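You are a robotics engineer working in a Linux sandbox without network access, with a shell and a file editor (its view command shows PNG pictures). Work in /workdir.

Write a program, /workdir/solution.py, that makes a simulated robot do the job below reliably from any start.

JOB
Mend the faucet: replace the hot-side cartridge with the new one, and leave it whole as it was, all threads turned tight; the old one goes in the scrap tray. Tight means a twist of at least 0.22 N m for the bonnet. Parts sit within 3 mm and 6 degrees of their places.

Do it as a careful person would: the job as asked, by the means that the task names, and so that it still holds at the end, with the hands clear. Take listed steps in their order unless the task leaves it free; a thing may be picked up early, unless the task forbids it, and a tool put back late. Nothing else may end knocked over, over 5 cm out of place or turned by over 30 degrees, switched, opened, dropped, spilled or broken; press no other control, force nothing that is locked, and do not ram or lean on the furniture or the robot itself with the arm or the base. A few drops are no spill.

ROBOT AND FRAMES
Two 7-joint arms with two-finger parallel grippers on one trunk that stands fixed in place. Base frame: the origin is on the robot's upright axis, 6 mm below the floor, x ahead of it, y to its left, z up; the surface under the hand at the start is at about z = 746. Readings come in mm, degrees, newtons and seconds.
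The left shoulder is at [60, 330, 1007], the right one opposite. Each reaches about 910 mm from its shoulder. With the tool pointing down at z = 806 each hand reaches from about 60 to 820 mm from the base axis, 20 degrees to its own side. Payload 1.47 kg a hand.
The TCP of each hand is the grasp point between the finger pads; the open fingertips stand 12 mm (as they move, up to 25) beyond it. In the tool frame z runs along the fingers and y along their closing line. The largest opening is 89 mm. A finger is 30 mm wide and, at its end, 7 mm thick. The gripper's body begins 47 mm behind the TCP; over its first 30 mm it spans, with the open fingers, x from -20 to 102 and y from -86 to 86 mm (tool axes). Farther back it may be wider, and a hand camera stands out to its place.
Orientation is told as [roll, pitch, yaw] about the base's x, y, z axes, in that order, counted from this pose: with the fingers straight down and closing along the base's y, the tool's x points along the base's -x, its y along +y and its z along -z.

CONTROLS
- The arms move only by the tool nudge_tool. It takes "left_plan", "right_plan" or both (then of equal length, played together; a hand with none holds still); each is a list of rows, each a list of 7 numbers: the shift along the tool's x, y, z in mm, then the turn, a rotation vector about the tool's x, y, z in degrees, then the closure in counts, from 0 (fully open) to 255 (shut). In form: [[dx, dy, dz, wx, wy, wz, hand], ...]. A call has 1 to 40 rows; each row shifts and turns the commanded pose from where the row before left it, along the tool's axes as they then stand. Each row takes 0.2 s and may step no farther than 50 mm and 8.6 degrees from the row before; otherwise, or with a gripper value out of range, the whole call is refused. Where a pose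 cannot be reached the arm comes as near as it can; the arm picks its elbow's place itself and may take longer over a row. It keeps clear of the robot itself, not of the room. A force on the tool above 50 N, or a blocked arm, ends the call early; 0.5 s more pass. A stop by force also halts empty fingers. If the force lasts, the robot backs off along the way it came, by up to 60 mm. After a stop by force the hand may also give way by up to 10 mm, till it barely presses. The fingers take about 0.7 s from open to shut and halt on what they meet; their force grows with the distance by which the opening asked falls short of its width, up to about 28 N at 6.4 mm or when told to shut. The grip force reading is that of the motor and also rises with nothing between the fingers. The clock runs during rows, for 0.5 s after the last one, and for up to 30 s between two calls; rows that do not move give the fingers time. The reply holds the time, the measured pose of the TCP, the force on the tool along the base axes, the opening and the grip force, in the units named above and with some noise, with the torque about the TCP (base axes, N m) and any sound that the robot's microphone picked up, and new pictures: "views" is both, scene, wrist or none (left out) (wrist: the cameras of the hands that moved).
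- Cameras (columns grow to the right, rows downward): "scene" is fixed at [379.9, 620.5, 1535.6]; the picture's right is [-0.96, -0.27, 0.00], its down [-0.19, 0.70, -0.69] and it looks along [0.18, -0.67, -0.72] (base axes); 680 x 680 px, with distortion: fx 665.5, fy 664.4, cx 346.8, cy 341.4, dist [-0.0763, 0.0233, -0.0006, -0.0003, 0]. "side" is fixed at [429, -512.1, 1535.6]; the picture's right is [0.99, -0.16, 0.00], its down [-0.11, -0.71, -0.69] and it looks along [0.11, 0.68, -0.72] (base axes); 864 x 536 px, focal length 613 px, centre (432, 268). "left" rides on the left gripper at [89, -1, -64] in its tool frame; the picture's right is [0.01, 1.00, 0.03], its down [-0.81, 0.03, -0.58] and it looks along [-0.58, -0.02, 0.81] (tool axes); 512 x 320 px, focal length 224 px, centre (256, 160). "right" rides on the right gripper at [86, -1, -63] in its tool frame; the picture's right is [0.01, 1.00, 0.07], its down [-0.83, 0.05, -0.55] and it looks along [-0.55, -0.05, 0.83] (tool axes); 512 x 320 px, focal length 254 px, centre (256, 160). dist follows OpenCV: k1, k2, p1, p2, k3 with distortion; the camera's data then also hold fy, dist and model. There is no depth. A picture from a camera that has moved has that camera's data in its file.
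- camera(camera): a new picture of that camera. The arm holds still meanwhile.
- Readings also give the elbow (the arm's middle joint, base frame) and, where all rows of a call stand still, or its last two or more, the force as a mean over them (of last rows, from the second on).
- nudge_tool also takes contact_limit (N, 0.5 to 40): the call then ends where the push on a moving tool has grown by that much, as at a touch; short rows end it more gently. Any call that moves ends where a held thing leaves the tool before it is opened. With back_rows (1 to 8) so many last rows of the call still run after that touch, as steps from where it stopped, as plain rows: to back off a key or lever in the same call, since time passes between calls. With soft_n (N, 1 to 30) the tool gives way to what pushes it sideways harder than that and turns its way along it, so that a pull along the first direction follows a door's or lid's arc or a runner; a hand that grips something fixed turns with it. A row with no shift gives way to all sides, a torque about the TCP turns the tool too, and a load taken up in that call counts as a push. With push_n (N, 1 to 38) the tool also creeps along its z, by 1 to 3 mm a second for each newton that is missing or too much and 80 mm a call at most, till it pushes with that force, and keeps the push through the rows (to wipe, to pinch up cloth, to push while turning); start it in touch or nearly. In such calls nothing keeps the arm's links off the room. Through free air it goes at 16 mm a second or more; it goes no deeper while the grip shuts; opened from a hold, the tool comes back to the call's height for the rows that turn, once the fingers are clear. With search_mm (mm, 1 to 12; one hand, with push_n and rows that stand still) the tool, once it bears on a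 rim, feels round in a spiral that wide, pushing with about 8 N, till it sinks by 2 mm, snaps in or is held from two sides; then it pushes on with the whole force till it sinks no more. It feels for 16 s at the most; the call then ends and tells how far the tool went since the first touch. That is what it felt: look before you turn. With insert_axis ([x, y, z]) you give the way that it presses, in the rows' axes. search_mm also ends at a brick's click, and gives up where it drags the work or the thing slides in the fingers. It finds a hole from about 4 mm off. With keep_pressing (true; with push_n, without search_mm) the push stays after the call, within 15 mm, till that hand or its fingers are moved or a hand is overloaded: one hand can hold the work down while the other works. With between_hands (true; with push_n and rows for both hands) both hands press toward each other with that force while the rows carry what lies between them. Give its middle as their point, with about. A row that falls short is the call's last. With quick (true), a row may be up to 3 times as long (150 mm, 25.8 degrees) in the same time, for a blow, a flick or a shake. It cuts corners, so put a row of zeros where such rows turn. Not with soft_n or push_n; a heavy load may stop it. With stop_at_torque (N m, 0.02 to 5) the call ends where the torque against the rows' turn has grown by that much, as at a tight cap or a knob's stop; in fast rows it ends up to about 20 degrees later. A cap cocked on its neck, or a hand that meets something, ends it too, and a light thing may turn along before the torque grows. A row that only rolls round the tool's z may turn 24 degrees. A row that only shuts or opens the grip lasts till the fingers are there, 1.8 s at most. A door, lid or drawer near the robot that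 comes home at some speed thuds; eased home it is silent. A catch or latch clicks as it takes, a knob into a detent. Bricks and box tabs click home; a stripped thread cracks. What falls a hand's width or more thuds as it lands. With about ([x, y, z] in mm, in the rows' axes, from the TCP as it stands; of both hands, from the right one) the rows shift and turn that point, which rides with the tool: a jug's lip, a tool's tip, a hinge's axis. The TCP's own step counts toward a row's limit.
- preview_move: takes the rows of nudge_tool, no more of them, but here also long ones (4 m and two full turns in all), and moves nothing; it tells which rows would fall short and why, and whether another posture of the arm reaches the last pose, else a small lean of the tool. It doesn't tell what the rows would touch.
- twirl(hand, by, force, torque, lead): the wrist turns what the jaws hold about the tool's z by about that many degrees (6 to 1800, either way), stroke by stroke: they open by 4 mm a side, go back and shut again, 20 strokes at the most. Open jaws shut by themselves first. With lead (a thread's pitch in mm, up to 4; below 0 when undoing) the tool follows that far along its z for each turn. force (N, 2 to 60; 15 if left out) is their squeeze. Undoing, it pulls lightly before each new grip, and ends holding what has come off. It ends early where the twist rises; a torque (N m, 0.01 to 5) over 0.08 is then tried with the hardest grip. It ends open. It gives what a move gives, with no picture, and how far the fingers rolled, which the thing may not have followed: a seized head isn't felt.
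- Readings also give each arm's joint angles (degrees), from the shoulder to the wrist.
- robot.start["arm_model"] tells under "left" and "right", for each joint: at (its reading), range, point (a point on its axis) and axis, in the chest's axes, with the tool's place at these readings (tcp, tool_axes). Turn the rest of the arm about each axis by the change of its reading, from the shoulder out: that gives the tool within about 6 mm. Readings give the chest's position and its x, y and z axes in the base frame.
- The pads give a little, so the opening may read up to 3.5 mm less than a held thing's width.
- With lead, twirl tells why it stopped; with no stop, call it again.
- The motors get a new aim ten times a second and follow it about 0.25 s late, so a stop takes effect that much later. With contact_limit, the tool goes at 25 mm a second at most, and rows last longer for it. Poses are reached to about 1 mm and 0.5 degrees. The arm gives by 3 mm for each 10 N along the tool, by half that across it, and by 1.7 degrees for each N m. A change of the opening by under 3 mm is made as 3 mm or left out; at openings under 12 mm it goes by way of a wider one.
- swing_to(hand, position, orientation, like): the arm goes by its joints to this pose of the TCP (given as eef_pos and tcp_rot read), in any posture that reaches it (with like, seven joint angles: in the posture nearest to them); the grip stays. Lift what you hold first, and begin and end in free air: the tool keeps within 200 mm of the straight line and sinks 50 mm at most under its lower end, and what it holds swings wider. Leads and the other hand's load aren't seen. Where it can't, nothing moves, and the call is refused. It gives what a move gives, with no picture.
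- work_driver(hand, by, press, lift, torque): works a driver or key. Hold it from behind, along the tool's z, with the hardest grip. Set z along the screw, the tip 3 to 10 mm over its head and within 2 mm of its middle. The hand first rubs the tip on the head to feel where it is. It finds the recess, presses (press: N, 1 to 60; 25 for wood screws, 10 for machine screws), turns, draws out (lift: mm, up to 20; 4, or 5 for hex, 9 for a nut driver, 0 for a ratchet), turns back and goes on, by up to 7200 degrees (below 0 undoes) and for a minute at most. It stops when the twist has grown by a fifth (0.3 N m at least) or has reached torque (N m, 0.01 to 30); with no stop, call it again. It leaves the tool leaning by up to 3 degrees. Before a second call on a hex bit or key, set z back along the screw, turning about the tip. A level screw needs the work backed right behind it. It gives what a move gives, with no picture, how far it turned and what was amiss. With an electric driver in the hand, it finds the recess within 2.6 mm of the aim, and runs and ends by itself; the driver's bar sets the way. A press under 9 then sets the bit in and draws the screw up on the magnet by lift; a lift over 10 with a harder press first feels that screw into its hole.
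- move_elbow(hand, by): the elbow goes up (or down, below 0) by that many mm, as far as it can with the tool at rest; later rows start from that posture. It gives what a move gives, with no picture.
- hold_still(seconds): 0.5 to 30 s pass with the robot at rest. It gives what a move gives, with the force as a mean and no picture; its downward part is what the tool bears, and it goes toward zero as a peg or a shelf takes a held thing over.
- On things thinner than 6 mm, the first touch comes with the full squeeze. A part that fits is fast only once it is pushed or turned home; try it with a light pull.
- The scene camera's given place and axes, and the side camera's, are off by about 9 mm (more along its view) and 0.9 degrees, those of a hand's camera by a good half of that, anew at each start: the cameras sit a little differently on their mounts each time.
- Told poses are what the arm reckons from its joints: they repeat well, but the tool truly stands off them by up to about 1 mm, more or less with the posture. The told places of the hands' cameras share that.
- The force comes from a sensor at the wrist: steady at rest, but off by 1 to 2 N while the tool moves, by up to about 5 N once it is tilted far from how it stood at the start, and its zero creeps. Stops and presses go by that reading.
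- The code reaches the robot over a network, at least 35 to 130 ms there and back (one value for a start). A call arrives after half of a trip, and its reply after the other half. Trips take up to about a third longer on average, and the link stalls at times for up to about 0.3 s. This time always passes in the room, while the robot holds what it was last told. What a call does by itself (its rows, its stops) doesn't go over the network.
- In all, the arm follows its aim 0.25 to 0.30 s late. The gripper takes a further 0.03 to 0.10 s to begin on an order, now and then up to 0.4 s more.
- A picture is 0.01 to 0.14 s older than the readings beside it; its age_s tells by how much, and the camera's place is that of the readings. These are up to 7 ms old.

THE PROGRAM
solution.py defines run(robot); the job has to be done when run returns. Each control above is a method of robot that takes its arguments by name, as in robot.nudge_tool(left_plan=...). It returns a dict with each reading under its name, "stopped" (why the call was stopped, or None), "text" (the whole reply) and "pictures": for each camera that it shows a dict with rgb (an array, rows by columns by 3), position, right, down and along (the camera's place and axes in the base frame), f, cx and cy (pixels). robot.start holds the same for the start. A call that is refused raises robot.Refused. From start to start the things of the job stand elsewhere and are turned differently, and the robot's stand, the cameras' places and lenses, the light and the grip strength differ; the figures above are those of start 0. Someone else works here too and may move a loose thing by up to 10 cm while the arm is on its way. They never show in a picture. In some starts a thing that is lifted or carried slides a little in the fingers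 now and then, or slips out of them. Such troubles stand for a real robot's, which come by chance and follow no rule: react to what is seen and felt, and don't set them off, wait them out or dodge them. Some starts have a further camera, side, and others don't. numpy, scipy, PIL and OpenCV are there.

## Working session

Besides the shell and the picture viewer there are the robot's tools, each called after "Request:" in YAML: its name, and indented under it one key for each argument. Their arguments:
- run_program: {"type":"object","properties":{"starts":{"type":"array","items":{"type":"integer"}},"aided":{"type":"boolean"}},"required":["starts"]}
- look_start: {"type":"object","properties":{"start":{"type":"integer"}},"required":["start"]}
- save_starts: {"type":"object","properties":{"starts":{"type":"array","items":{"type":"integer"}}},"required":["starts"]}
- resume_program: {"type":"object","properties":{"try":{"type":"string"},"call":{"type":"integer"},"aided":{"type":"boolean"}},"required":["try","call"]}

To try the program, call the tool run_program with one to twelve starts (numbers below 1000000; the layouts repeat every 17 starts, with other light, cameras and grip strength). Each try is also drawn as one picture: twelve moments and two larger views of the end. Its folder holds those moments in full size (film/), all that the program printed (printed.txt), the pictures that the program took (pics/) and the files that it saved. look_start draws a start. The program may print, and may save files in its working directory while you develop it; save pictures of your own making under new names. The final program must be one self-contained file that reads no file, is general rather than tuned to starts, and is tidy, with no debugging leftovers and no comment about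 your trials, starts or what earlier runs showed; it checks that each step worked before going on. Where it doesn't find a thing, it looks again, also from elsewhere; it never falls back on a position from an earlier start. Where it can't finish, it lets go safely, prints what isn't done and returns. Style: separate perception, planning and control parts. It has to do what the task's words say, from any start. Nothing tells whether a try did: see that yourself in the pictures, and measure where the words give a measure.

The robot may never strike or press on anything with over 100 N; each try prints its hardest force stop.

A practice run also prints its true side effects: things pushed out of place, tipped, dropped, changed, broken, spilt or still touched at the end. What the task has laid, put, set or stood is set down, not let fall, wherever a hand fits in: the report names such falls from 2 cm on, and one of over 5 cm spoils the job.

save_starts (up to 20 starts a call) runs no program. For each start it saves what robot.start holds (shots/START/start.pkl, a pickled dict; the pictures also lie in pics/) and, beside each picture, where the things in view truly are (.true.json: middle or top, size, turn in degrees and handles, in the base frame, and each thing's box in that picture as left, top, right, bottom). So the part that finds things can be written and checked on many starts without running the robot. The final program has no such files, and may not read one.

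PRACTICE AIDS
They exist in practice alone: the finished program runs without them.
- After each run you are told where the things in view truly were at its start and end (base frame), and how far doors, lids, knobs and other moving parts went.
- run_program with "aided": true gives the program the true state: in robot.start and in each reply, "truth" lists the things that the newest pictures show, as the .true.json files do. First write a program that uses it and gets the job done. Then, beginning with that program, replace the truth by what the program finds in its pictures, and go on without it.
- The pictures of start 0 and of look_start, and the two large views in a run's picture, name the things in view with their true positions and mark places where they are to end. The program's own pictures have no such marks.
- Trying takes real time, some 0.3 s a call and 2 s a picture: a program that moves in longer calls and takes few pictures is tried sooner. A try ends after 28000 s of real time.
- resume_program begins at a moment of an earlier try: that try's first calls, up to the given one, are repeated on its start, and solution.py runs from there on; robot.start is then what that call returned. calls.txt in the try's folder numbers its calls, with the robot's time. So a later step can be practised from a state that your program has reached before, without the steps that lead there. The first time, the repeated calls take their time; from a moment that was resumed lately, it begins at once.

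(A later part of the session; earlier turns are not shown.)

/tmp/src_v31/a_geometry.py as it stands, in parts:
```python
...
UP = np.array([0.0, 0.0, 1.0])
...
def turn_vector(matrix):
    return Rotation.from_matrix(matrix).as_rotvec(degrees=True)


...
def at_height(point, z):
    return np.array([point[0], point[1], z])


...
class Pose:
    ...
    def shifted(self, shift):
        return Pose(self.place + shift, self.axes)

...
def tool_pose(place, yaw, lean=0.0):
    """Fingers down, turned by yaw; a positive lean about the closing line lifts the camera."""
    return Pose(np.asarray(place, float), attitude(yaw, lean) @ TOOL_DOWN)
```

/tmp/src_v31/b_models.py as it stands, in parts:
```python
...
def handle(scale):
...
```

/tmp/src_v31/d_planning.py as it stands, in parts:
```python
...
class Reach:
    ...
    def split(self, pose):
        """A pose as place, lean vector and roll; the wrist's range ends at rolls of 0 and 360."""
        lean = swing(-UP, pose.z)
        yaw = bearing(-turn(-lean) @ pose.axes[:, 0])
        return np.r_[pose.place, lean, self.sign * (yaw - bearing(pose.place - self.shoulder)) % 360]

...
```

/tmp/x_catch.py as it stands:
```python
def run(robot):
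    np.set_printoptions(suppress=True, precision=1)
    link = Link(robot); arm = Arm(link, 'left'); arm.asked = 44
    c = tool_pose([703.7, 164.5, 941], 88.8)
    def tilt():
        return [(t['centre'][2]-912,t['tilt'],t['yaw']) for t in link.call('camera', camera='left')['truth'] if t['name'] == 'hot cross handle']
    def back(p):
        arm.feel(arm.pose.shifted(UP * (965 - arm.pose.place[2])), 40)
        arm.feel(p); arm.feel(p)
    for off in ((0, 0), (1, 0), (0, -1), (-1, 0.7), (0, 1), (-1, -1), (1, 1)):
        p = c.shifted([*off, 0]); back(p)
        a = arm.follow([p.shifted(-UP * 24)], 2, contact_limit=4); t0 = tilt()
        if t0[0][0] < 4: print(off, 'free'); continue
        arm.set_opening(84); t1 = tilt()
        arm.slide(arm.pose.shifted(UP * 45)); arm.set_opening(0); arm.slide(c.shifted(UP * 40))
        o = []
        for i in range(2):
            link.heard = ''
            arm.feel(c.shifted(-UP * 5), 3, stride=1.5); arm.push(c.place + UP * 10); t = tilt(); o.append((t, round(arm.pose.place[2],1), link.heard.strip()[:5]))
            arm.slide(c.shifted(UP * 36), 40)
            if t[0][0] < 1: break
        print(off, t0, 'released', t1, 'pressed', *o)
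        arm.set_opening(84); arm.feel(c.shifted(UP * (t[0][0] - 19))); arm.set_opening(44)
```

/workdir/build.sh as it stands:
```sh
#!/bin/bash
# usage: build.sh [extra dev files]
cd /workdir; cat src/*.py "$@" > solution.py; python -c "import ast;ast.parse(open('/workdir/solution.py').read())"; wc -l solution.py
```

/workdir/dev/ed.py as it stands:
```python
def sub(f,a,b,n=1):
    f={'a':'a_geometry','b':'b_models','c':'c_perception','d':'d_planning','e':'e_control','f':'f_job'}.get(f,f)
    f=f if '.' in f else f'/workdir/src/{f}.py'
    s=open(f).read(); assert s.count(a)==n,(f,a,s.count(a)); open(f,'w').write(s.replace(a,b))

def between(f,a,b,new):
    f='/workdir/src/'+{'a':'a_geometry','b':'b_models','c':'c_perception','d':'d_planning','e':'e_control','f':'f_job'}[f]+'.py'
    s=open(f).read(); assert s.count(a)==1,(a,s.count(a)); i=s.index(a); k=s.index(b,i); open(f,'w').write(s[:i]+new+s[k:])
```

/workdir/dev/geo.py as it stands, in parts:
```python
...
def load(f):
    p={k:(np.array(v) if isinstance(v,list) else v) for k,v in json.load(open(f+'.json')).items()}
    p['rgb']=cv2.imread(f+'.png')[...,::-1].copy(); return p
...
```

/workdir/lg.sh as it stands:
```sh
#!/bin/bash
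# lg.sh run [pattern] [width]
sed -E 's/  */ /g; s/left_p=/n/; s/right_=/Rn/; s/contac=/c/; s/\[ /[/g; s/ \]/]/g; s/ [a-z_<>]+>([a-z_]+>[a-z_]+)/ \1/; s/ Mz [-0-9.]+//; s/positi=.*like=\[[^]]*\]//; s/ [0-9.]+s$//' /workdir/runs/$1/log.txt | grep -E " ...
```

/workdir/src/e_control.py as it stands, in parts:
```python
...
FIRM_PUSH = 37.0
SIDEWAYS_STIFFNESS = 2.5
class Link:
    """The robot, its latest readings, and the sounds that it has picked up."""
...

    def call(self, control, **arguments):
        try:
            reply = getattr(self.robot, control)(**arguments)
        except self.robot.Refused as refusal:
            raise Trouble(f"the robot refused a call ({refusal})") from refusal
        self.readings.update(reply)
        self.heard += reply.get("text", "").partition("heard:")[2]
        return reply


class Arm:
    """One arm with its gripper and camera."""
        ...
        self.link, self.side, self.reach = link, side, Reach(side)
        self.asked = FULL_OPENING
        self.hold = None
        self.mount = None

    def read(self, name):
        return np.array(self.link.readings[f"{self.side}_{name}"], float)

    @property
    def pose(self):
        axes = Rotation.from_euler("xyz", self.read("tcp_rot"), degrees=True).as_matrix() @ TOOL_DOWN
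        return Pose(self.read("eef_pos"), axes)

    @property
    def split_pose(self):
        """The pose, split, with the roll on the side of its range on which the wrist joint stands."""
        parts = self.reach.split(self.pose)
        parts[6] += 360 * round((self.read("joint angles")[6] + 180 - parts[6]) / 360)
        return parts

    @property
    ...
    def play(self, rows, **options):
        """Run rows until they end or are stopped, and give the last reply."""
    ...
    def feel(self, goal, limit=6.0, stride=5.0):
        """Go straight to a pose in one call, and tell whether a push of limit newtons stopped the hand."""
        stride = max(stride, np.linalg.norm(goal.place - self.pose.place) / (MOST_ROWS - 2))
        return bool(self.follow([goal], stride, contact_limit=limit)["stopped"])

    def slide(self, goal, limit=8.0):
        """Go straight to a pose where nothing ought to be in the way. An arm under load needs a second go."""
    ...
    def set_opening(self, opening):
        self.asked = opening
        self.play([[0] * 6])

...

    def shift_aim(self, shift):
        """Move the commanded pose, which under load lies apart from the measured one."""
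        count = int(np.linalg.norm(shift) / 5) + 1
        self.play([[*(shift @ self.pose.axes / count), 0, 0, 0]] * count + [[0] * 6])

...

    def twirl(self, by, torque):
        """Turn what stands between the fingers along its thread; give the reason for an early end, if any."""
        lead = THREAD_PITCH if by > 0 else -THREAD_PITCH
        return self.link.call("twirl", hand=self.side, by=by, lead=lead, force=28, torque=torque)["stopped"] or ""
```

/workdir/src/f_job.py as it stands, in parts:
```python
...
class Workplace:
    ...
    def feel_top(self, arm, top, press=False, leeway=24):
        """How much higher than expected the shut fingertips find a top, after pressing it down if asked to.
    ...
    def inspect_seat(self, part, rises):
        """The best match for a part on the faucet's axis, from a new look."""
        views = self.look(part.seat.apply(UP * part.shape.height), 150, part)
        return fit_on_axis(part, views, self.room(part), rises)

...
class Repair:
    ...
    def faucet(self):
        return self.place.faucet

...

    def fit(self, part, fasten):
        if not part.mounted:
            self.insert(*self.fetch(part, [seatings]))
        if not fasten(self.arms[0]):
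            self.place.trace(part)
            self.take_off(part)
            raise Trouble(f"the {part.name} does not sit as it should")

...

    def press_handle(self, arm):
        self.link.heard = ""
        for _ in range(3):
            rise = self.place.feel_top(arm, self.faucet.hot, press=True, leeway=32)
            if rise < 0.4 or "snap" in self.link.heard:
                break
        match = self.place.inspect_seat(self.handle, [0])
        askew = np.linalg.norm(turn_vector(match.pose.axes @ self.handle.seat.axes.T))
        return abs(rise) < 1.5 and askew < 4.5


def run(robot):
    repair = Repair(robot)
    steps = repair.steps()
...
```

```bash
cd /workdir && cat > dev/x_resume.py <<'EOF'

def run(robot):
    np.set_printoptions(suppress=True, precision=1)
    link = Link(robot); arm = Arm(link, 'left'); arm.asked = 44
    c = tool_pose([703.7, 164.2, 943], 88.8)
    def tilt():
        return [(t['centre'],t['tilt'],t['yaw']) for t in link.call('camera', camera='left')['truth'] if t['name'] == 'hot cross handle'][0]
    arm.feel(c.shifted([1,0,0])); arm.feel(c.shifted([1,0,-28]), 4, 2); print(tilt())
    arm.set_opening(84)
    arm.slide(arm.pose.shifted(UP * 45)); arm.set_opening(0); arm.slide(c.shifted(UP * 38))
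    arm.feel(c.shifted(-UP * 5), 3, stride=1.5)
    def show(): print(round(arm.pose.place[2]-951.6,1), arm.read('force').round(0), link.heard.split(), end=' | ')
    for i in range(30):
        F = arm.read('force')
        if F[2] > 45: break
        arm.shift_aim(at_height(np.clip(c.place - arm.pose.place + F / 2.5, -2, 2), -2.5)); show()
    print(tilt())
    for a in (2, -4, 4, -4, 2):
        if 'snap' in link.heard: break
        arm.play([[0,0,0,0,0,a],[0]*6]); show(); print(tilt())
    for a in ((3,0),(-6,0),(3,3),(0,-6),(0,3)):
        if 'snap' in link.heard: break
        arm.play([[*a,0,0,0,0],[0]*6]); show(); print(tilt())
EOF
./build.sh dev/x_resume.py
```

```text
1901 solution.py
```

Request:
resume_program:
  try: "034_start1008"
  call: 224
  aided: true

```text
start 1008: the program ran to its end; ended at 832 s after 43 calls; force stops 0; side effects: tap handle hot is still touched; picture: runs/053_start1008/film.png
truly, at the start (base frame, mm): new cartridge middle [685.0, 257.0, 784.0], turned -17.0 degrees; bonnet middle [704.0, 165.0, 875.0], turned -90.0 degrees; hot cross handle middle [704.0, 165.0, 912.0], turned -90.0 degrees; bonnet middle [703.0, -43.0, 875.0], turned -90.0 degrees; cold cross handle middle [703.0, -43.0, 912.0], turned -90.0 degrees; scrap dish top [597.0, -191.0, 754.0], turned -76.0 degrees; scrap tray middle [597.0, -191.0, 761.0], turned -76.0 degrees
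truly, at the end (base frame, mm): bonnet middle [704.0, 165.0, 875.0], turned -83.0 degrees; hot cross handle middle [704.0, 165.0, 912.0], turned -91.0 degrees; bonnet middle [703.0, -43.0, 875.0], turned -90.0 degrees; cold cross handle middle [703.0, -43.0, 912.0], turned -90.0 degrees; hot-side cartridge middle [600.0, -192.0, 789.0], turned -121.0 degrees; scrap dish top [597.0, -191.0, 754.0], turned -76.0 degrees; faucet leaflet middle [907.0, 100.0, 883.0], turned -73.0 degrees; scrap tray middle [597.0, -191.0, 761.0], turned -76.0 degrees
([705.0, 165.0, 915.0], 0, -91.0)
3.4 [ 2. -0.  3.] [] | 3.4 [ 0. -0.  7.] [] | 3.4 [0. 1. 9.] [] | 3.3 [-1.  1. 12.] [] | 3.3 [ 2. -1. 14.] [] | 3.2 [-3.  2. 18.] [] | 2.2 [-1. -0. 19.] [] | 1.2 [-1. -0. 21.] [] | 1.1 [-1.  1. 23.] [] | 1.0 [-3.  0. 26.] [] | 1.0 [ 0. -0. 28.] [] | 0.9 [-3.  2. 32.] [] | 0.9 [-0. -0. 33.] [] | 0.9 [-4.  1. 36.] [] | 0.8 [-3.  1. 39.] [] | 0.8 [-2.  0. 41.] [] | 1.3 [-2.  0.  4.] [] | 1.3 [-2.  0.  6.] [] | 1.3 [-1. -1.  8.] [] | 1.2 [-1.  0. 11.] [] | 1.2 [-2.  0. 14.] [] | 1.1 [-4.  0. 17.] [] | 1.1 [-3.  1. 19.] [] | 1.1 [-2. -0. 22.] [] | 1.1 [-3.  1. 24.] [] | 1.0 [-2.  0. 27.] [] | 1.0 [-3.  0. 30.] [] | 1.0 [-3.  0. 33.] [] | 1.0 [-5.  1. 35.] [] | 0.9 [-3.  0. 38.] [] | ([705.0, 165.0, 913.0], 0, -91.0)
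0.8 [-4.  0. 38.] [] | ([705.0, 165.0, 913.0], 1, -93.0)
0.0 [-3.  0. 36.] ['snap', 'stops', 'so', 'far:', '1'] | ([704.0, 165.0, 912.0], 1, -91.0)
```

```bash
cd /workdir && cat > /tmp/e.py <<'EOF'
exec(open('dev/ed.py').read())
between('e','''    def shift_aim(self''','''    def twirl''','''    def shift_aim(self, shift, stride):
        """Move the commanded pose, which under load lies apart from the measured one."""
        count = int(np.linalg.norm(shift) / stride) + 1
        self.play([[*(shift @ self.pose.axes / count), 0, 0, 0]] * count + [[0] * 6])

    def push(self, home):
        """Push firmly and straight down toward a place, wiggle against friction unless it snaps in, and ease off.

        The arm gives sideways under load, so each step steers it back over that place.
        """
        aim, unloaded = self.pose.place, self.read("force")
        while (load := self.read("force") - unloaded)[2] < FIRM_PUSH and aim[2] > home[2] - 50:
            step = at_height(np.clip(home - self.pose.place + load / SIDEWAYS_STIFFNESS, -2, 2), load[2] / 20 - 3.5)
            self.shift_aim(step, 1.5)
            aim = aim + step
        if not self.link.has_heard_snap:
            self.play([[0, 0, 0, 0, 0, twist] for swing_by in (2, -4, 4, -4, 2) for twist in (swing_by, 0)])
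        self.shift_aim(self.pose.place - aim, 5)

''')
sub('e','''    def call(self, control''','''    @property
    def has_heard_snap(self):
        return "snap" in self.heard

    def call(self, control''')
sub('f','''    def fit(self, part, fasten):
''','''    def fit(self, part, fasten):
        self.link.heard = ""
''')
between('f','''    def press_handle(self''','''def run(robot)''','''    def press_handle(self, arm):
        """Press the handle until it snaps home, and see whether it is turned as it was."""
        for _ in range(3):
            rise = self.place.feel_top(arm, self.faucet.hot, press=True, leeway=32)
            is_home = rise < (1.5 if self.link.has_heard_snap else 0.5)
            if is_home:
                break
        match = self.place.inspect_seat(self.handle, [0])
        askew = np.linalg.norm(turn_vector(match.pose.axes @ self.handle.seat.axes.T))
        return is_home and rise > -1.5 and askew < 4.5


''')
EOF
python /tmp/e.py; sed -i 's/for i in range(2):/for i in range(3):/' /tmp/x_catch.py; ./build.sh /tmp/x_catch.py
```

```text
1910 solution.py
```

Request:
resume_program:
  try: "034_start1008"
  call: 156
  aided: true

```text
start 1008: the program ran to its end; ended at 987 s after 254 calls; force stops 0; side effects: tap handle hot is still touched; picture: runs/054_start1008/film.png
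truly, at the start (base frame, mm): new cartridge middle [685.0, 257.0, 784.0], turned -17.0 degrees; bonnet middle [704.0, 165.0, 875.0], turned -90.0 degrees; hot cross handle middle [704.0, 165.0, 912.0], turned -90.0 degrees; bonnet middle [703.0, -43.0, 875.0], turned -90.0 degrees; cold cross handle middle [703.0, -43.0, 912.0], turned -90.0 degrees; scrap dish top [597.0, -191.0, 754.0], turned -76.0 degrees; scrap tray middle [597.0, -191.0, 761.0], turned -76.0 degrees
truly, at the end (base frame, mm): bonnet middle [704.0, 165.0, 875.0], turned -83.0 degrees; hot cross handle middle [704.0, 165.0, 912.0], turned -92.0 degrees; bonnet middle [703.0, -43.0, 875.0], turned -90.0 degrees; cold cross handle middle [703.0, -43.0, 912.0], turned -90.0 degrees; hot-side cartridge middle [600.0, -192.0, 789.0], turned -121.0 degrees; scrap dish top [597.0, -191.0, 754.0], turned -76.0 degrees; faucet leaflet middle [907.0, 100.0, 883.0], turned -73.0 degrees; scrap tray middle [597.0, -191.0, 761.0], turned -76.0 degrees
(0, 0) [(13.0, 0, -91.0)] released [(13.0, 0, -91.0)] pressed ([(0.0, 0, -91.0)], np.float64(951.6), 'snap')
(1, 0) [(16.0, 2, -91.0)] released [(7.0, 6, -91.0)] pressed ([(0.0, 0, -90.0)], np.float64(951.6), 'snap')
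(0, -1) [(13.0, 2, -91.0)] released [(13.0, 2, -91.0)] pressed ([(0.0, 0, -91.0)], np.float64(951.7), 'snap')
(-1, 0.7) [(13.0, 2, -91.0)] released [(13.0, 2, -91.0)] pressed ([(0.0, 0, -92.0)], np.float64(951.7), 'snap')
(0, 1) [(13.0, 3, -92.0)] released [(13.0, 3, -92.0)] pressed ([(0.0, 0, -93.0)], np.float64(951.7), 'snap')
(-1, -1) [(13.0, 2, -92.0)] released [(13.0, 2, -92.0)] pressed ([(0.0, 0, -93.0)], np.float64(951.7), 'snap')
(1, 1) [(13.0, 1, -92.0)] released [(13.0, 1, -92.0)] pressed ([(0.0, 0, -92.0)], np.float64(951.6), 'snap')
```

```bash
cd /workdir && for r in 042_start1024 039_start1010; do grep -B7 "fingers missed" runs/$r/log.txt | cut -c1-220; done; ./lg.sh runs/042_start1014 'TROUBLE|STEP|plan_|hot c' 150 | awk '/STEP press|STEP pull/{f=1} /STEP unscrew/{f=0} f' | grep -v "None" | head -90
```

```text
#283 pic left
   * refine [427.5 267.7 764. ] tilt0 yaw130 s0.54 d[ 0.1 -0.  -0. ] 0.0s
   * refine [427.5 267.7 764. ] tilt0 yaw130 s0.54 d[ 0.1 -0.1 -0. ] 0.0s
   * confirm bonnet True [427.5 267.7 764. ] tilt0 yaw130 s0.54 0.1s
#284 t826 reach_for>slide>feel left_p=19 contac=5 [428.  267.3 769.9] [  0.1   0.1 174.7] F [ 0.5 -0.3  1. ] Mz 0.0 w 69.2 j26,8
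      T ('bonne', [427, 358, 764], -130, 0)
#285 t827 pick>grip>set_opening left_p=1 [428.  267.2 770.2] [  0.1   0.1 174.7] F [ 0.1 -0.5  1.8] Mz 0.0 w 29.2 j26,8
TROUBLE the fingers missed the bonnet
#141 pic left
   * refine [429.1 223.2 759.5] tilt0 yaw-0 s0.55 d[-0.  0. -0.] 0.0s
   * refine [429.1 223.2 759.5] tilt0 yaw-0 s0.55 d[ 0.  0. -0.] 0.0s
   * confirm bonnet True [429.1 223.2 759.5] tilt0 yaw-0 s0.55 0.1s
#142 t477 reach_for>slide>feel left_p=19 contac=5 [428.7 223.2 767.6] [ -0.2   0.  104.7] F [-0.3 -0.1  0.5] Mz 0.01 w 66.0 j-1,-59
      T ('bonne', [369, 245, 759], 63, 0)
#143 t478 pick>grip>set_opening left_p=1 [428.7 223.1 767.6] [  0.2   0.3 104.7] F [-0.1  0.   0.7] Mz 0.01 w 26.0 j-1,-60
TROUBLE the fingers missed the bonnetsed: can't read /workdir/runs/runs/042_start1014/log.txt: No such file or directory
```

```bash
cd /workdir && cp -r src /tmp/src_v32 && ./build.sh dev/harness.py
```

```text
1965 solution.py
```

Request:
run_program:
  starts: [1013,1022,1025,1026,1027,1028,1029,1030,1031,1032,1033,1034]
  aided: true

```text
start 1013: the program ran to its end; ended at 644 s after 219 calls; force stops 0; side effects: none; picture: runs/055_start1013/film.png
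truly, at the start (base frame, mm): new cartridge middle [572.0, -143.0, 776.0], turned -44.0 degrees; bonnet middle [688.0, 71.0, 868.0], turned -124.0 degrees; hot cross handle middle [688.0, 71.0, 904.0], turned -84.0 degrees; bonnet middle [710.0, -136.0, 867.0], turned -84.0 degrees; cold cross handle middle [710.0, -136.0, 904.0], turned -84.0 degrees; scrap dish top [610.0, -285.0, 745.0], turned -100.0 degrees; scrap tray middle [610.0, -285.0, 752.0], turned -100.0 degrees
truly, at the end (base frame, mm): new cartridge middle [688.0, 71.0, 871.0], turned -25.0 degrees; bonnet middle [688.0, 71.0, 867.0], turned 131.0 degrees; hot cross handle middle [688.0, 71.0, 904.0], turned -83.0 degrees; bonnet middle [710.0, -136.0, 867.0], turned -84.0 degrees; cold cross handle middle [710.0, -136.0, 904.0], turned -84.0 degrees; hot-side cartridge middle [611.0, -282.0, 780.0], turned -113.0 degrees; scrap dish top [610.0, -285.0, 745.0], turned -100.0 degrees
The faucet is mended. | END real 639 s cpu 65

start 1022: the program ran to its end; ended at 659 s after 218 calls; force stops 0; side effects: none; picture: runs/055_start1022/film.png
truly, at the start (base frame, mm): new cartridge middle [724.0, -32.0, 763.0], turned -143.0 degrees; bonnet middle [658.0, 94.0, 848.0], turned 126.0 degrees; hot cross handle middle [658.0, 94.0, 881.0], turned -92.0 degrees; bonnet middle [652.0, -98.0, 847.0], turned -92.0 degrees; cold cross handle middle [652.0, -98.0, 881.0], turned -92.0 degrees; scrap dish top [548.0, -210.0, 735.0], turned -73.0 degrees; scrap tray middle [548.0, -210.0, 742.0], turned -73.0 degrees
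truly, at the end (base frame, mm): new cartridge middle [659.0, 93.0, 851.0], turned -143.0 degrees; bonnet middle [658.0, 94.0, 847.0], turned -85.0 degrees; hot cross handle middle [658.0, 94.0, 881.0], turned -92.0 degrees; bonnet middle [652.0, -98.0, 847.0], turned -92.0 degrees; cold cross handle middle [652.0, -98.0, 881.0], turned -92.0 degrees; hot-side cartridge middle [549.0, -211.0, 767.0], turned -133.0 degrees; scrap dish top [548.0, -210.0, 735.0], turned -73.0 degrees; dark slat middle [571.0, -536.0, 739.0], turned 178.0 degrees; dark slat middle [580.0, -475.0, 739.0], turned 174.0 degrees
The faucet is mended. | END real 590 s cpu 61

start 1025: the program ran to its end; ended at 1102 s after 343 calls; force stops 0; side effects: none; picture: runs/055_start1025/film.png
truly, at the start (base frame, mm): new cartridge middle [685.0, 257.0, 784.0], turned -17.0 degrees; bonnet middle [704.0, 165.0, 875.0], turned -90.0 degrees; hot cross handle middle [704.0, 165.0, 912.0], turned -90.0 degrees; bonnet middle [703.0, -43.0, 875.0], turned -90.0 degrees; cold cross handle middle [703.0, -43.0, 912.0], turned -90.0 degrees; scrap dish top [597.0, -191.0, 754.0], turned -76.0 degrees; scrap tray middle [597.0, -191.0, 761.0], turned -76.0 degrees
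truly, at the end (base frame, mm): new cartridge middle [704.0, 165.0, 879.0], turned -16.0 degrees; bonnet middle [704.0, 165.0, 875.0], turned 105.0 degrees; hot cross handle middle [704.0, 165.0, 912.0], turned -89.0 degrees; bonnet middle [703.0, -43.0, 875.0], turned -90.0 degrees; cold cross handle middle [703.0, -43.0, 912.0], turned -90.0 degrees; hot-side cartridge middle [600.0, -191.0, 789.0], turned -120.0 degrees; scrap dish top [597.0, -191.0, 754.0], turned -76.0 degrees
 bonnet is nowhere to be seen |  handle slipped | The faucet is mended. | END real 967 s cpu 176

start 1026: the program ran to its end; ended at 590 s after 202 calls; force stops 0; side effects: none; picture: runs/055_start1026/film.png
truly, at the start (base frame, mm): new cartridge middle [613.0, 298.0, 776.0], turned 53.0 degrees; bonnet middle [677.0, 47.0, 871.0], turned 77.0 degrees; hot cross handle middle [677.0, 47.0, 908.0], turned -96.0 degrees; bonnet middle [654.0, -165.0, 870.0], turned -96.0 degrees; cold cross handle middle [654.0, -165.0, 908.0], turned -96.0 degrees; scrap dish top [528.0, -118.0, 745.0], turned -105.0 degrees; dark slat middle [532.0, -631.0, 748.0], turned 174.0 degrees; dark slat middle [537.0, -586.0, 748.0], turned 174.0 degrees; dark slat middle [527.0, -677.0, 748.0], turned 174.0 degrees; dark slat middle [495.0, -726.0, 748.0], turned 176.0 degrees; dark slat middle [587.0, -496.0, 748.0], turned -153.0 degrees; acorn cap middle [629.0, -555.0, 751.0], turned 39.0 degrees
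truly, at the end (base frame, mm): new cartridge middle [676.0, 47.0, 874.0], turned 30.0 degrees; bonnet middle [677.0, 47.0, 870.0], turned -40.0 degrees; hot cross handle middle [677.0, 47.0, 908.0], turned -96.0 degrees; bonnet middle [654.0, -165.0, 870.0], turned -96.0 degrees; cold cross handle middle [654.0, -165.0, 908.0], turned -96.0 degrees; hot-side cartridge middle [528.0, -118.0, 780.0], turned -102.0 degrees; scrap dish top [528.0, -118.0, 745.0], turned -105.0 degrees; dark slat middle [537.0, -586.0, 748.0], turned 174.0 degrees; dark slat middle [532.0, -631.0, 748.0], turned 174.0 degrees; dark slat middle [587.0, -496.0, 748.0], turned -153.0 degrees
 old cartridge slipped | The faucet is mended. | END real 585 s cpu 55

start 1027: the program ran to its end; ended at 806 s after 273 calls; force stops 0; side effects: none; picture: runs/055_start1027/film.png
truly, at the start (base frame, mm): new cartridge middle [561.0, 191.0, 775.0], turned -82.0 degrees; bonnet middle [655.0, 90.0, 860.0], turned 16.0 degrees; hot cross handle middle [655.0, 90.0, 895.0], turned -94.0 degrees; bonnet middle [643.0, -104.0, 860.0], turned -94.0 degrees; cold cross handle middle [643.0, -104.0, 895.0], turned -94.0 degrees; scrap dish top [552.0, -251.0, 746.0], turned -99.0 degrees; scrap tray middle [552.0, -251.0, 754.0], turned -99.0 degrees; dark slat middle [523.0, -437.0, 749.0], turned -142.0 degrees
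truly, at the end (base frame, mm): new cartridge middle [656.0, 90.0, 864.0], turned -86.0 degrees; bonnet middle [655.0, 90.0, 860.0], turned 123.0 degrees; hot cross handle middle [655.0, 90.0, 895.0], turned -93.0 degrees; bonnet middle [643.0, -104.0, 860.0], turned -94.0 degrees; cold cross handle middle [643.0, -104.0, 895.0], turned -94.0 degrees; hot-side cartridge middle [551.0, -250.0, 779.0], turned -17.0 degrees; scrap dish top [552.0, -251.0, 746.0], turned -99.0 degrees; dark slat middle [523.0, -437.0, 749.0], turned -142.0 degrees; dark slat middle [499.0, -594.0, 749.0], turned -172.0 degrees; dark slat middle [549.0, -539.0, 749.0], turned 176.0 degrees
 old cartridge slipped | The faucet is mended. | END real 762 s cpu 79

start 1028: the program ran to its end; ended at 561 s after 187 calls; force stops 0; side effects: none; picture: runs/055_start1028/film.png
truly, at the start (base frame, mm): new cartridge middle [587.0, 182.0, 768.0], turned -18.0 degrees; bonnet middle [686.0, 119.0, 852.0], turned 24.0 degrees; hot cross handle middle [686.0, 119.0, 885.0], turned -84.0 degrees; bonnet middle [707.0, -69.0, 851.0], turned -84.0 degrees; cold cross handle middle [707.0, -69.0, 885.0], turned -84.0 degrees; scrap dish top [623.0, -210.0, 741.0], turned -67.0 degrees
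truly, at the end (base frame, mm): new cartridge middle [687.0, 119.0, 855.0], turned -18.0 degrees; bonnet middle [686.0, 119.0, 851.0], turned -9.0 degrees; hot cross handle middle [686.0, 119.0, 885.0], turned -84.0 degrees; bonnet middle [707.0, -69.0, 851.0], turned -84.0 degrees; cold cross handle middle [707.0, -69.0, 885.0], turned -84.0 degrees; hot-side cartridge middle [623.0, -213.0, 772.0], turned -111.0 degrees; scrap dish top [623.0, -210.0, 741.0], turned -67.0 degrees
The faucet is mended. | END real 548 s cpu 48

start 1029: the program ran to its end; ended at 791 s after 248 calls; force stops 0; side effects: none; picture: runs/055_start1029/film.png
truly, at the start (base frame, mm): new cartridge middle [523.0, 566.0, 774.0], turned -171.0 degrees; bonnet middle [685.0, 360.0, 863.0], turned -94.0 degrees; hot cross handle middle [685.0, 360.0, 900.0], turned -94.0 degrees; bonnet middle [670.0, 155.0, 863.0], turned -94.0 degrees; cold cross handle middle [670.0, 155.0, 900.0], turned -94.0 degrees; scrap dish top [563.0, 236.0, 743.0], turned 96.0 degrees
truly, at the end (base frame, mm): new cartridge middle [685.0, 360.0, 868.0], turned 135.0 degrees; bonnet middle [685.0, 360.0, 863.0], turned -7.0 degrees; hot cross handle middle [685.0, 360.0, 900.0], turned -93.0 degrees; bonnet middle [670.0, 155.0, 863.0], turned -94.0 degrees; cold cross handle middle [670.0, 155.0, 900.0], turned -94.0 degrees; hot-side cartridge middle [563.0, 239.0, 778.0], turned -84.0 degrees; scrap dish top [563.0, 236.0, 743.0], turned 96.0 degrees; slatted base middle [579.0, -567.0, 798.0], turned -94.0 degrees; dark slat middle [571.0, -410.0, 747.0], turned 176.0 degrees; dark slat middle [565.0, -365.0, 747.0], turned 176.0 degrees
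 new cartridge slipped | TROUBLE something is in the way of the left hand |  bonnet does not stay where it was seen | The faucet is mended. | END real 769 s cpu 86

start 1030: the program ran to its end; ended at 704 s after 232 calls; force stops 0; side effects: none; picture: runs/055_start1030/film.png
truly, at the start (base frame, mm): new cartridge middle [572.0, -143.0, 776.0], turned -44.0 degrees; bonnet middle [688.0, 71.0, 868.0], turned -124.0 degrees; hot cross handle middle [688.0, 71.0, 904.0], turned -84.0 degrees; bonnet middle [710.0, -136.0, 867.0], turned -84.0 degrees; cold cross handle middle [710.0, -136.0, 904.0], turned -84.0 degrees; scrap dish top [610.0, -285.0, 745.0], turned -100.0 degrees
truly, at the end (base frame, mm): new cartridge middle [689.0, 71.0, 871.0], turned -24.0 degrees; bonnet middle [688.0, 71.0, 867.0], turned 110.0 degrees; hot cross handle middle [688.0, 71.0, 904.0], turned -84.0 degrees; bonnet middle [710.0, -136.0, 867.0], turned -84.0 degrees; cold cross handle middle [710.0, -136.0, 904.0], turned -84.0 degrees; hot-side cartridge middle [611.0, -287.0, 780.0], turned -99.0 degrees; scrap dish top [610.0, -285.0, 745.0], turned -100.0 degrees
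 bonnet does not stay where it was seen | The faucet is mended. | END real 685 s cpu 74

start 1031: the program ran to its end; ended at 807 s after 258 calls; force stops 0; side effects: none; picture: runs/055_start1031/film.png
truly, at the start (base frame, mm): new cartridge middle [528.0, 335.0, 777.0], turned 163.0 degrees; bonnet middle [647.0, 79.0, 864.0], turned -92.0 degrees; hot cross handle middle [647.0, 79.0, 900.0], turned -92.0 degrees; bonnet middle [642.0, -121.0, 864.0], turned -92.0 degrees; cold cross handle middle [642.0, -121.0, 900.0], turned -92.0 degrees; scrap dish top [546.0, -244.0, 748.0], turned -93.0 degrees; dark slat middle [545.0, -703.0, 750.0], turned 180.0 degrees; dark slat middle [560.0, -648.0, 750.0], turned 178.0 degrees; dark slat middle [562.0, -602.0, 750.0], turned 178.0 degrees; dark slat middle [576.0, -560.0, 750.0], turned 179.0 degrees; slatted base middle [583.0, -850.0, 802.0], turned -92.0 degrees; dark slat middle [554.0, -477.0, 750.0], turned -164.0 degrees; acorn cap middle [738.0, -675.0, 754.0], turned 135.0 degrees; acorn cap middle [740.0, -554.0, 754.0], turned 108.0 degrees
truly, at the end (base frame, mm): new cartridge middle [648.0, 79.0, 868.0], turned 144.0 degrees; bonnet middle [647.0, 79.0, 864.0], turned -27.0 degrees; hot cross handle middle [647.0, 79.0, 900.0], turned -92.0 degrees; bonnet middle [642.0, -121.0, 864.0], turned -92.0 degrees; cold cross handle middle [642.0, -121.0, 900.0], turned -92.0 degrees; hot-side cartridge middle [546.0, -246.0, 781.0], turned -132.0 degrees; scrap dish top [546.0, -244.0, 748.0], turned -93.0 degrees; dark slat middle [554.0, -477.0, 750.0], turned -164.0 degrees; dark slat middle [576.0, -560.0, 750.0], turned 179.0 degrees; dark slat middle [562.0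, -602.0, 750.0], turned 178.0 degrees
The faucet is mended. | END real 738 s cpu 89

start 1032: the program ran to its end; ended at 629 s after 205 calls; force stops 0; side effects: none; picture: runs/055_start1032/film.png
truly, at the start (base frame, mm): new cartridge middle [733.0, -30.0, 769.0], turned 43.0 degrees; bonnet middle [671.0, 149.0, 862.0], turned -167.0 degrees; hot cross handle middle [671.0, 149.0, 898.0], turned -93.0 degrees; bonnet middle [661.0, -59.0, 861.0], turned -93.0 degrees; cold cross handle middle [661.0, -59.0, 898.0], turned -93.0 degrees; scrap dish top [526.0, -34.0, 738.0], turned 58.0 degrees; scrap tray middle [526.0, -34.0, 746.0], turned 58.0 degrees
truly, at the end (base frame, mm): new cartridge middle [671.0, 149.0, 865.0], turned 43.0 degrees; bonnet middle [671.0, 149.0, 861.0], turned 13.0 degrees; hot cross handle middle [671.0, 149.0, 898.0], turned -94.0 degrees; bonnet middle [661.0, -59.0, 861.0], turned -93.0 degrees; cold cross handle middle [661.0, -59.0, 898.0], turned -93.0 degrees; hot-side cartridge middle [525.0, -36.0, 773.0], turned -117.0 degrees; scrap dish top [526.0, -34.0, 738.0], turned 58.0 degrees; dark slat middle [553.0, -409.0, 741.0], turned -176.0 degrees; dark slat middle [571.0, -488.0, 741.0], turned 177.0 degrees; dark slat middle [568.0, -534.0, 741.0], turned 177.0 degrees
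The faucet is mended. | END real 644 s cpu 72

start 1033: the program ran to its end; ended at 605 s after 207 calls; force stops 0; side effects: none; picture: runs/055_start1033/film.png
truly, at the start (base frame, mm): new cartridge middle [587.0, 139.0, 774.0], turned 163.0 degrees; bonnet middle [701.0, 144.0, 863.0], turned -94.0 degrees; hot cross handle middle [701.0, 144.0, 899.0], turned -94.0 degrees; bonnet middle [686.0, -58.0, 863.0], turned -94.0 degrees; cold cross handle middle [686.0, -58.0, 899.0], turned -94.0 degrees; scrap dish top [580.0, -212.0, 744.0], turned -75.0 degrees; scrap tray middle [580.0, -212.0, 751.0], turned -75.0 degrees
truly, at the end (base frame, mm): bonnet middle [701.0, 144.0, 863.0], turned 67.0 degrees; hot cross handle middle [701.0, 144.0, 899.0], turned -95.0 degrees; bonnet middle [686.0, -58.0, 863.0], turned -94.0 degrees; cold cross handle middle [686.0, -58.0, 899.0], turned -94.0 degrees; hot-side cartridge middle [580.0, -214.0, 778.0], turned -126.0 degrees; scrap dish top [580.0, -212.0, 744.0], turned -75.0 degrees; dark slat middle [562.0, -466.0, 748.0], turned 178.0 degrees; dark slat middle [581.0, -533.0, 748.0], turned 176.0 degrees; dark slat middle [580.0, -397.0, 748.0], turned -170.0 degrees
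 bonnet slipped | The faucet is mended. | END real 607 s cpu 58

start 1034: the program ran to its end; ended at 606 s after 203 calls; force stops 0; side effects: none; picture: runs/055_start1034/film.png
truly, at the start (base frame, mm): new cartridge middle [719.0, 166.0, 771.0], turned 98.0 degrees; bonnet middle [678.0, 72.0, 861.0], turned -93.0 degrees; hot cross handle middle [678.0, 72.0, 897.0], turned -93.0 degrees; bonnet middle [667.0, -132.0, 861.0], turned -93.0 degrees; cold cross handle middle [667.0, -132.0, 897.0], turned -93.0 degrees; scrap dish top [580.0, -253.0, 741.0], turned -95.0 degrees; scrap tray middle [580.0, -253.0, 748.0], turned -95.0 degrees
truly, at the end (base frame, mm): new cartridge middle [678.0, 72.0, 865.0], turned 101.0 degrees; bonnet middle [678.0, 72.0, 861.0], turned -23.0 degrees; hot cross handle middle [678.0, 72.0, 897.0], turned -92.0 degrees; bonnet middle [667.0, -132.0, 861.0], turned -93.0 degrees; cold cross handle middle [667.0, -132.0, 897.0], turned -93.0 degrees; hot-side cartridge middle [582.0, -257.0, 775.0], turned -116.0 degrees; scrap dish top [580.0, -253.0, 741.0], turned -95.0 degrees
The faucet is mended. | END real 622 s cpu 56
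```

```bash
cd /workdir && for d in runs/055_*; do echo -n "${d#runs/055_start}:$(awk '/STEP press the handle/{f=1} f' $d/log.txt | grep -c snap),$(grep -c 'rose to the torque' $d/log.txt) "; done; echo; awk '/STEP screw the bonnet/{f=1} /STEP press/{f=0} f' runs/055_start1025/log.txt | grep "TROUBLE\|find_resting\|confirm\|  T .*bonne" | cut -c1-230 | head -30; grep -B12 "in the way" runs/055_start1029/log.txt | grep -v "refine\|pic " | cut -c1-220; grep "find_resting\|STEP" runs/055_start1031/log.txt | cut -c1-200
```

```text
1013:1,1 1022:1,1 1025:1,1 1026:1,1 1027:1,1 1028:1,1 1029:1,1 1030:1,1 1031:1,1 1032:1,1 1033:1,1 1034:1,1 
   * find_resting bonnet [ 677.6 -441.5  769.2] tilt180 yaw180 s0.28 b1.02 | [ 570.8 -484.1  769.2] tilt180 yaw180 s0.18 b0.93 | [685.9 232.1 769.2] tilt0 yaw0 s0.16 b0.67 12.9s
   * find_resting bonnet [ 681.6 -480.4  772.7] tilt90 yaw-89 s0.14 b0.61 | [ 682.9 -429.6  772.7] tilt90 yaw75 s0.12 b0.52 2.1s
   * find_resting bonnet [563.4 218.7 769.2] tilt0 yaw-0 s0.64 b1.27 | [ 551.4 -171.9  776.8] tilt90 yaw14 s0.27 b0.56 | [ 580.3 -363.2  769.2] tilt180 yaw180 s0.21 b0.85 4.5s
   * find_resting bonnet [563.9 220.  769. ] tilt0 yaw0 s0.60 b1.08 | [560.6 246.7 772.8] tilt90 yaw98 s0.12 b0.47 2.0s
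   * confirm bonnet True [563.8 221.8 769. ] tilt0 yaw-0 s0.58 0.1s
      T ('bonne', [563, 221, 852], -85, 0)
      T ('bonne', [704, 164, 961], -85, 0)
      T ('bonne', [704, 164, 938], -85, 0)
      T ('bonne', [704, 165, 882], -84, 0)
      T ('bonne', [704, 165, 877], 97, 0)
      T ('bonne', [704, 165, 875], 105, 0)
      T ('new c', [685, 360, 868], 135, 0)
#164 t505 press_cartridge>feel_top>feel left_p=2 contac=40 [684.1 359.4 930.4] [  0.   -0.2 -99.5] F [-0.2 -0.2  0.5] Mz 0.02 w 0.0 j42,92
#165 t507 feel_top>slide>feel left_p=6 contac=8.0 [684.7 360.3 950.9] [  0.1   0.2 -99.5] F [0.  0.1 0.3] Mz 0.01 w 0.0 j42,91
STEP screw the bonnet tight
#166 t513 reach_for>travel>sweep left_p=21 [437.1 438.1 849.4] [  -0.2   -0.2 -174.8] F [-0.1  0.1  0.3] Mz 0.02 w 0.0 j60,-18
#167 t515 reach_for>travel>set_opening left_p=1 [437.4 437.7 849.4] [  -0.2   -0.2 -174.8] F [0.  0.1 0.4] Mz 0.02 w 68.0 j61,-18
   * confirm bonnet True [436.5 438.1 757.7] tilt0 yaw155 s0.56 0.1s
#169 t519 reach_for>slide>feel left_p=19 contac=5 [437.7 437.3 781.9] [   0.2    0.2 -175.2] F [-0.4  0.1 -0.1] Mz 0.02 w 68.0 j57,3 TOUCH 16 
      T ('bonne', [427, 374, 758], 63, 0)
TROUBLE something is in the way of the left hand
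STEP find the faucet
STEP find the new cartridge
   * find_resting new cartridge [ 494.6 -609.9  754.7] tilt90 yaw-14 s0.29 b0.62 | [ 629.5 -593.4  754.7] tilt90 yaw-1 s0.27 b0.63 | [ 600.1 -613.9  754.7] tilt90 yaw178 s0.23 b0.68 11.8s
   * find_resting new cartridge [ 521.  -602.9  754.6] tilt90 yaw-2 s0.13 b0.41 | [ 498.3 -575.   754.6] tilt90 yaw90 s0.07 b0.35 2.1s
   * find_resting new cartridge [ 638.3 -574.4  754.7] tilt90 yaw-97 s0.07 b0.37 | [ 600.8 -605.6  754.7] tilt90 yaw-175 s0.01 b0.35 2.2s
   * find_resting new cartridge [ 591.9 -630.6  754.7] tilt90 yaw14 s0.03 b0.38 | [ 639.6 -607.9  777.3] tilt0 yaw0 s-0.00 b0.34 2.0s
   * find_resting new cartridge [627.8 140.8 754.7] tilt90 yaw-91 s0.23 b0.41 | [ 585.2 -121.9  777.3] tilt0 yaw-0 s0.12 b0.37 | [684.5 342.4 754.7] tilt90 yaw-91 s0.06 b0.29 4.1s
   * find_resting new cartridge [617.5 138.7 754.7] tilt90 yaw73 s0.18 b0.69 | [643.1 142.6 754.7] tilt90 yaw87 s0.17 b0.43 1.9s
   * find_resting new cartridge [ 543.5 -281.   754.7] tilt90 yaw41 s0.31 b0.82 | [ 595.4 -235.2  754.7] tilt90 yaw69 s0.30 b0.69 | [ 651.1 -166.4  778.6] tilt90 yaw177 s0.23 b0.46 3.3s
   * find_resting new cartridge [ 513.3 -299.7  754.7] tilt90 yaw-90 s-0.03 b0.31 | [ 549.4 -294.7  754.7] tilt90 yaw9 s-0.10 b-0.02 1.9s
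   * find_resting new cartridge [ 584.7 -195.3  754.7] tilt90 yaw0 s-0.07 b0.25 | [ 620.3 -206.6  754.7] tilt90 yaw174 s-0.08 b0.28 1.9s
   * find_resting new cartridge [ 628.2 -133.   778.6] tilt90 yaw90 s0.19 b0.90 | [ 641.4 -189.4  777.3] tilt0 yaw0 s-0.14 b0.21 1.9s
   * find_resting new cartridge [526.1 338.2 777.5] tilt0 yaw0 s0.69 b1.03 | [637.   61.  778.6] tilt90 yaw-41 s0.29 b0.69 | [616.2  99.5 778.6] tilt90 yaw87 s0.19 b0.45 3.2s
   * find_resting new cartridge [527.9 334.2 777.3] tilt0 yaw0 s0.61 b0.51 1.6s
STEP find the scrap tray
   * find_resting scrap tray [ 546.7 -245.5  765.8] tilt0 yaw88 s0.54 b0.21 | [ 568.3 -600.1  765.9] tilt0 yaw179 s0.00 b0.74 | [ 523.1 -590.3  765.9] tilt0 yaw92 s-0.02 b0.72 24.6s
   * find_resting scrap tray [ 544.8 -245.8  765.7] tilt0 yaw87 s0.72 b-0.00 | [ 557.  -270.2  766. ] tilt0 yaw-3 s0.30 b0.06 4.2s
STEP pull the handle off
STEP unscrew the bonnet
STEP put the old cartridge in the tray
STEP seat the new cartridge
STEP screw the bonnet tight
STEP press the handle on
```

```bash
cd /workdir && n=$(grep -n "nowhere" runs/055_start1025/log.txt | head -1 | cut -d: -f1); head -$((n+8)) runs/055_start1025/log.txt | awk '/STEP unscrew/{f=1} f' | grep "TROUBLE\|STEP\|find_resting\|confirm\|  T .*bonne\|set_down\|unscrew>\|fit_in\|refine" | cut -c1-215 | head -50
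```

```text
STEP unscrew the bonnet
#82 t308 pick>unscrew>twirl by=-1080 lead=-2.2 force=28 torque=1.5 [704.9 164.5 889.7] [  0.5  -0.7 -20.3] F [0.2 0.  0.5] Mz 0.0 w 66.3 j-27,164 fingers rolled: -970.0 strokes: 6
      T ('bonne', [704, 165, 881], 159, 0)
   * fit_in_hand [705.  164.6 871.2] tilt1 yaw-110 s0.33 d[  0.   0. -12.] 0.0s
#84 t310 unscrew>slide>feel left_p=4 contac=8.0 [704.7 164.9 877.2] [  0.5  -0.7 -20.3] F [ 0.2 -0.2  0.4] Mz 0.01 w 69.4 j-26,164
#85 t311 unscrew>grip>set_opening left_p=1 [704.7 164.8 877.4] [  0.5  -0.7 -20.3] F [-0.5 -0.5  0.9] Mz 0.02 w 43.5 j-26,164
#86 t313 pick>unscrew>feel left_p=22 contac=14 [704.7 164.8 877.4] [  0.4  -0.6 -20.3] F [-0.2 -0.3  0.4] Mz 0.01 w 43.5 j-26,164 TOUCH 9 (
#87 t314 unscrew>release>set_opening left_p=1 [704.7 165.  877.7] [  0.4  -0.6 -20.3] F [ 0.2 -0.3  0.4] Mz 0.0 w 68.7 j-26,164
#88 t315 unscrew>slide>feel left_p=2 contac=8.0 [705.7 164.4 877.7] [  0.4  -0.6 -20.3] F [ 0.3 -0.2  0.5] Mz 0.01 w 68.7 j-26,164
#89 t362 pick>unscrew>twirl by=-720 lead=-2.2 force=28 torque=1.5 [705.  164.9 885.1] [  0.4  -0.1 -30.1] F [ 0.3  0.2 -1.2] Mz 0.0 w 43.5 j-24,155 fingers rolled: -530.0 strokes: 4 stopped: it has come off its thre
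      T ('bonne', [703, 165, 887], -30, 2)
   * fit_in_hand [705.  164.9 872.2] tilt0 yaw-120 s0.27 d[-0.   0.  -6.5] 0.0s
   * refine [704.7 165.  872.2] tilt0 yaw-120 s0.28 d[-0.3  0.1 -0. ] 0.0s
      T ('bonne', [703, 165, 972], -30, 2)
      T ('bonne', [563, 221, 868], -84, 2)
   * fit_in_hand [563.7 221.  842.5] tilt0 yaw-170 s0.17 d[  0.   -0.  -11.6] 0.0s
#96 t375 put_aside>set_down>feel left_p=13 contac=4 [563.6 220.9 808.1] [ -0.2  -0.2 -80.1] F [ 0.2 -0.2 -1. ] Mz 0.0 w 43.5 j-19,104
      T ('bonne', [563, 221, 809], -84, 2)
#97 t381 put_aside>set_down>feel left_p=31 contac=3.5 [563.7 220.4 774.5] [  0.1   0.1 -80.1] F [0.2 0.1 0.6] Mz 0.0 w 43.5 j-18,103 TOUCH 25 
      T ('bonne', [563, 221, 776], -84, 2)
      T ('bonne', [563, 220, 768], -85, 0)
   * find_resting bonnet [564.2 221.7 769.2] tilt0 yaw0 s0.58 b1.49 | [741.7 203.5 797.6] tilt90 yaw-0 s0.28 b0.68 | [466.3 -12.1 772.8] tilt90 yaw13 s0.27 b0.00 5.0s
   * find_resting bonnet [566.3 219.5 770.5] tilt137 yaw-50 s0.23 b1.37 | [542.5 228.5 772.8] tilt90 yaw175 s0.11 b1.02 2.0s
   * find_resting bonnet [732.3 198.3 797.6] tilt90 yaw-177 s0.13 b0.74 | [765.3 200.6 772.7] tilt90 yaw14 s0.09 b0.50 2.2s
   * find_resting bonnet [474.   15.2 772.7] tilt90 yaw18 s0.03 b0.58 | [434.5  -8.2 772.7] tilt90 yaw-31 s0.03 b0.55 1.6s
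   * find_resting bonnet [563.6 221.3 769.1] tilt0 yaw0 s0.49 b1.43 | [ 704.8 -119.9  772.8] tilt90 yaw-89 s0.29 b0.58 | [764.2 107.7 770.5] tilt137 yaw-142 s0.25 b0.57 5.2s
   * find_resting bonnet [566.1 219.5 770.5] tilt137 yaw-50 s0.23 b1.44 | [587.7 206.5 770.5] tilt137 yaw164 s0.11 b0.69 1.9s
   * find_resting bonnet [670.4 -99.5 797.6] tilt90 yaw-90 s0.15 b0.62 | [ 696.9 -122.3  772.7] tilt90 yaw-3 s0.14 b0.54 2.1s
   * find_resting bonnet [738.4 127.4 797.6] tilt90 yaw173 s0.08 b0.70 | [768.8 136.4 772.8] tilt90 yaw-10 s0.06 b0.52 2.2s
   * find_resting bonnet [737.9 -69.5 797.6] tilt90 yaw-10 s0.13 b0.68 | [737.8 186.  797.6] tilt90 yaw-158 s0.08 b0.60 | [ 597.6 -154.9  774.5] tilt137 yaw-169 s0.07 b0.15 4.5s
   * find_resting bonnet [564.4 221.7 769.1] tilt0 yaw0 s0.48 b1.01 | [698.3 132.2 797.6] tilt90 yaw-4 s0.18 b0.83 | [679.7 216.6 797.6] tilt90 yaw-177 s0.16 b0.70 3.8s
   * find_resting bonnet [564.  218.4 770.5] tilt137 yaw-58 s0.24 b1.56 | [587.6 205.8 770.5] tilt137 yaw149 s0.12 b0.73 2.0s
   * find_resting bonnet [ 589.6 -161.5  776.8] tilt90 yaw-79 s0.21 b-0.00 | [682.1 -94.9 795.3] tilt137 yaw-168 s0.14 b0.67 | [666.8 -23.4 795.3] tilt137 yaw2 s0.14 b0.70 5.1s
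   * find_resting bonnet [564.7 221.5 769.2] tilt0 yaw0 s0.61 b0.65 | [669.7 105.7 795.4] tilt137 yaw-0 s0.16 b0.85 | [220.3 388.7 772.7] tilt90 yaw26 s0.16 b0.00 4.0s
   * find_resting bonnet [566.8 224.4 770.5] tilt137 yaw52 s0.20 b1.37 | [587.8 208.2 770.5] tilt137 yaw-166 s0.13 b0.85 1.9s
   * find_resting bonnet [562.1 219.  769.2] tilt0 yaw0 s0.47 b1.23 | [542.1 188.8 770.5] tilt137 yaw-177 s0.20 b2.09 | [ 261.3 -344.7  770.5] tilt137 yaw-174 s0.12 b0.08 4.7s
   * find_resting bonnet [564.5 222.9 770.5] tilt137 yaw47 s0.20 b1.22 | [587.5 207.4 770.4] tilt137 yaw-165 s0.14 b0.68 1.8s
   * find_resting bonnet [173.3 354.8 770.5] tilt137 yaw103 s0.21 b0.01 | [263.6 426.3 770.5] tilt137 yaw179 s0.13 b0.03 | [556.1 655.1 772.7] tilt90 yaw-87 s0.08 b0.48 3.1s
   * find_resting bonnet [167.4 322.7 770.5] tilt137 yaw110 s0.11 b0.04 | [208.5 360.  772.7] tilt90 yaw13 s0.09 b0.02 1.6s
   * find_resting bonnet [ 585.9 -208.1  774.5] tilt137 yaw122 s0.16 b0.02 | [ 587.5 -260.7  770.5] tilt137 yaw82 s0.14 b0.51 | [ 621.5 -182.5  776.7] tilt90 yaw18 s0.13 b0.08 4.4s
TROUBLE the bonnet is nowhere to be seen
STEP unscrew the bonnet
STEP put the old cartridge in the tray
```

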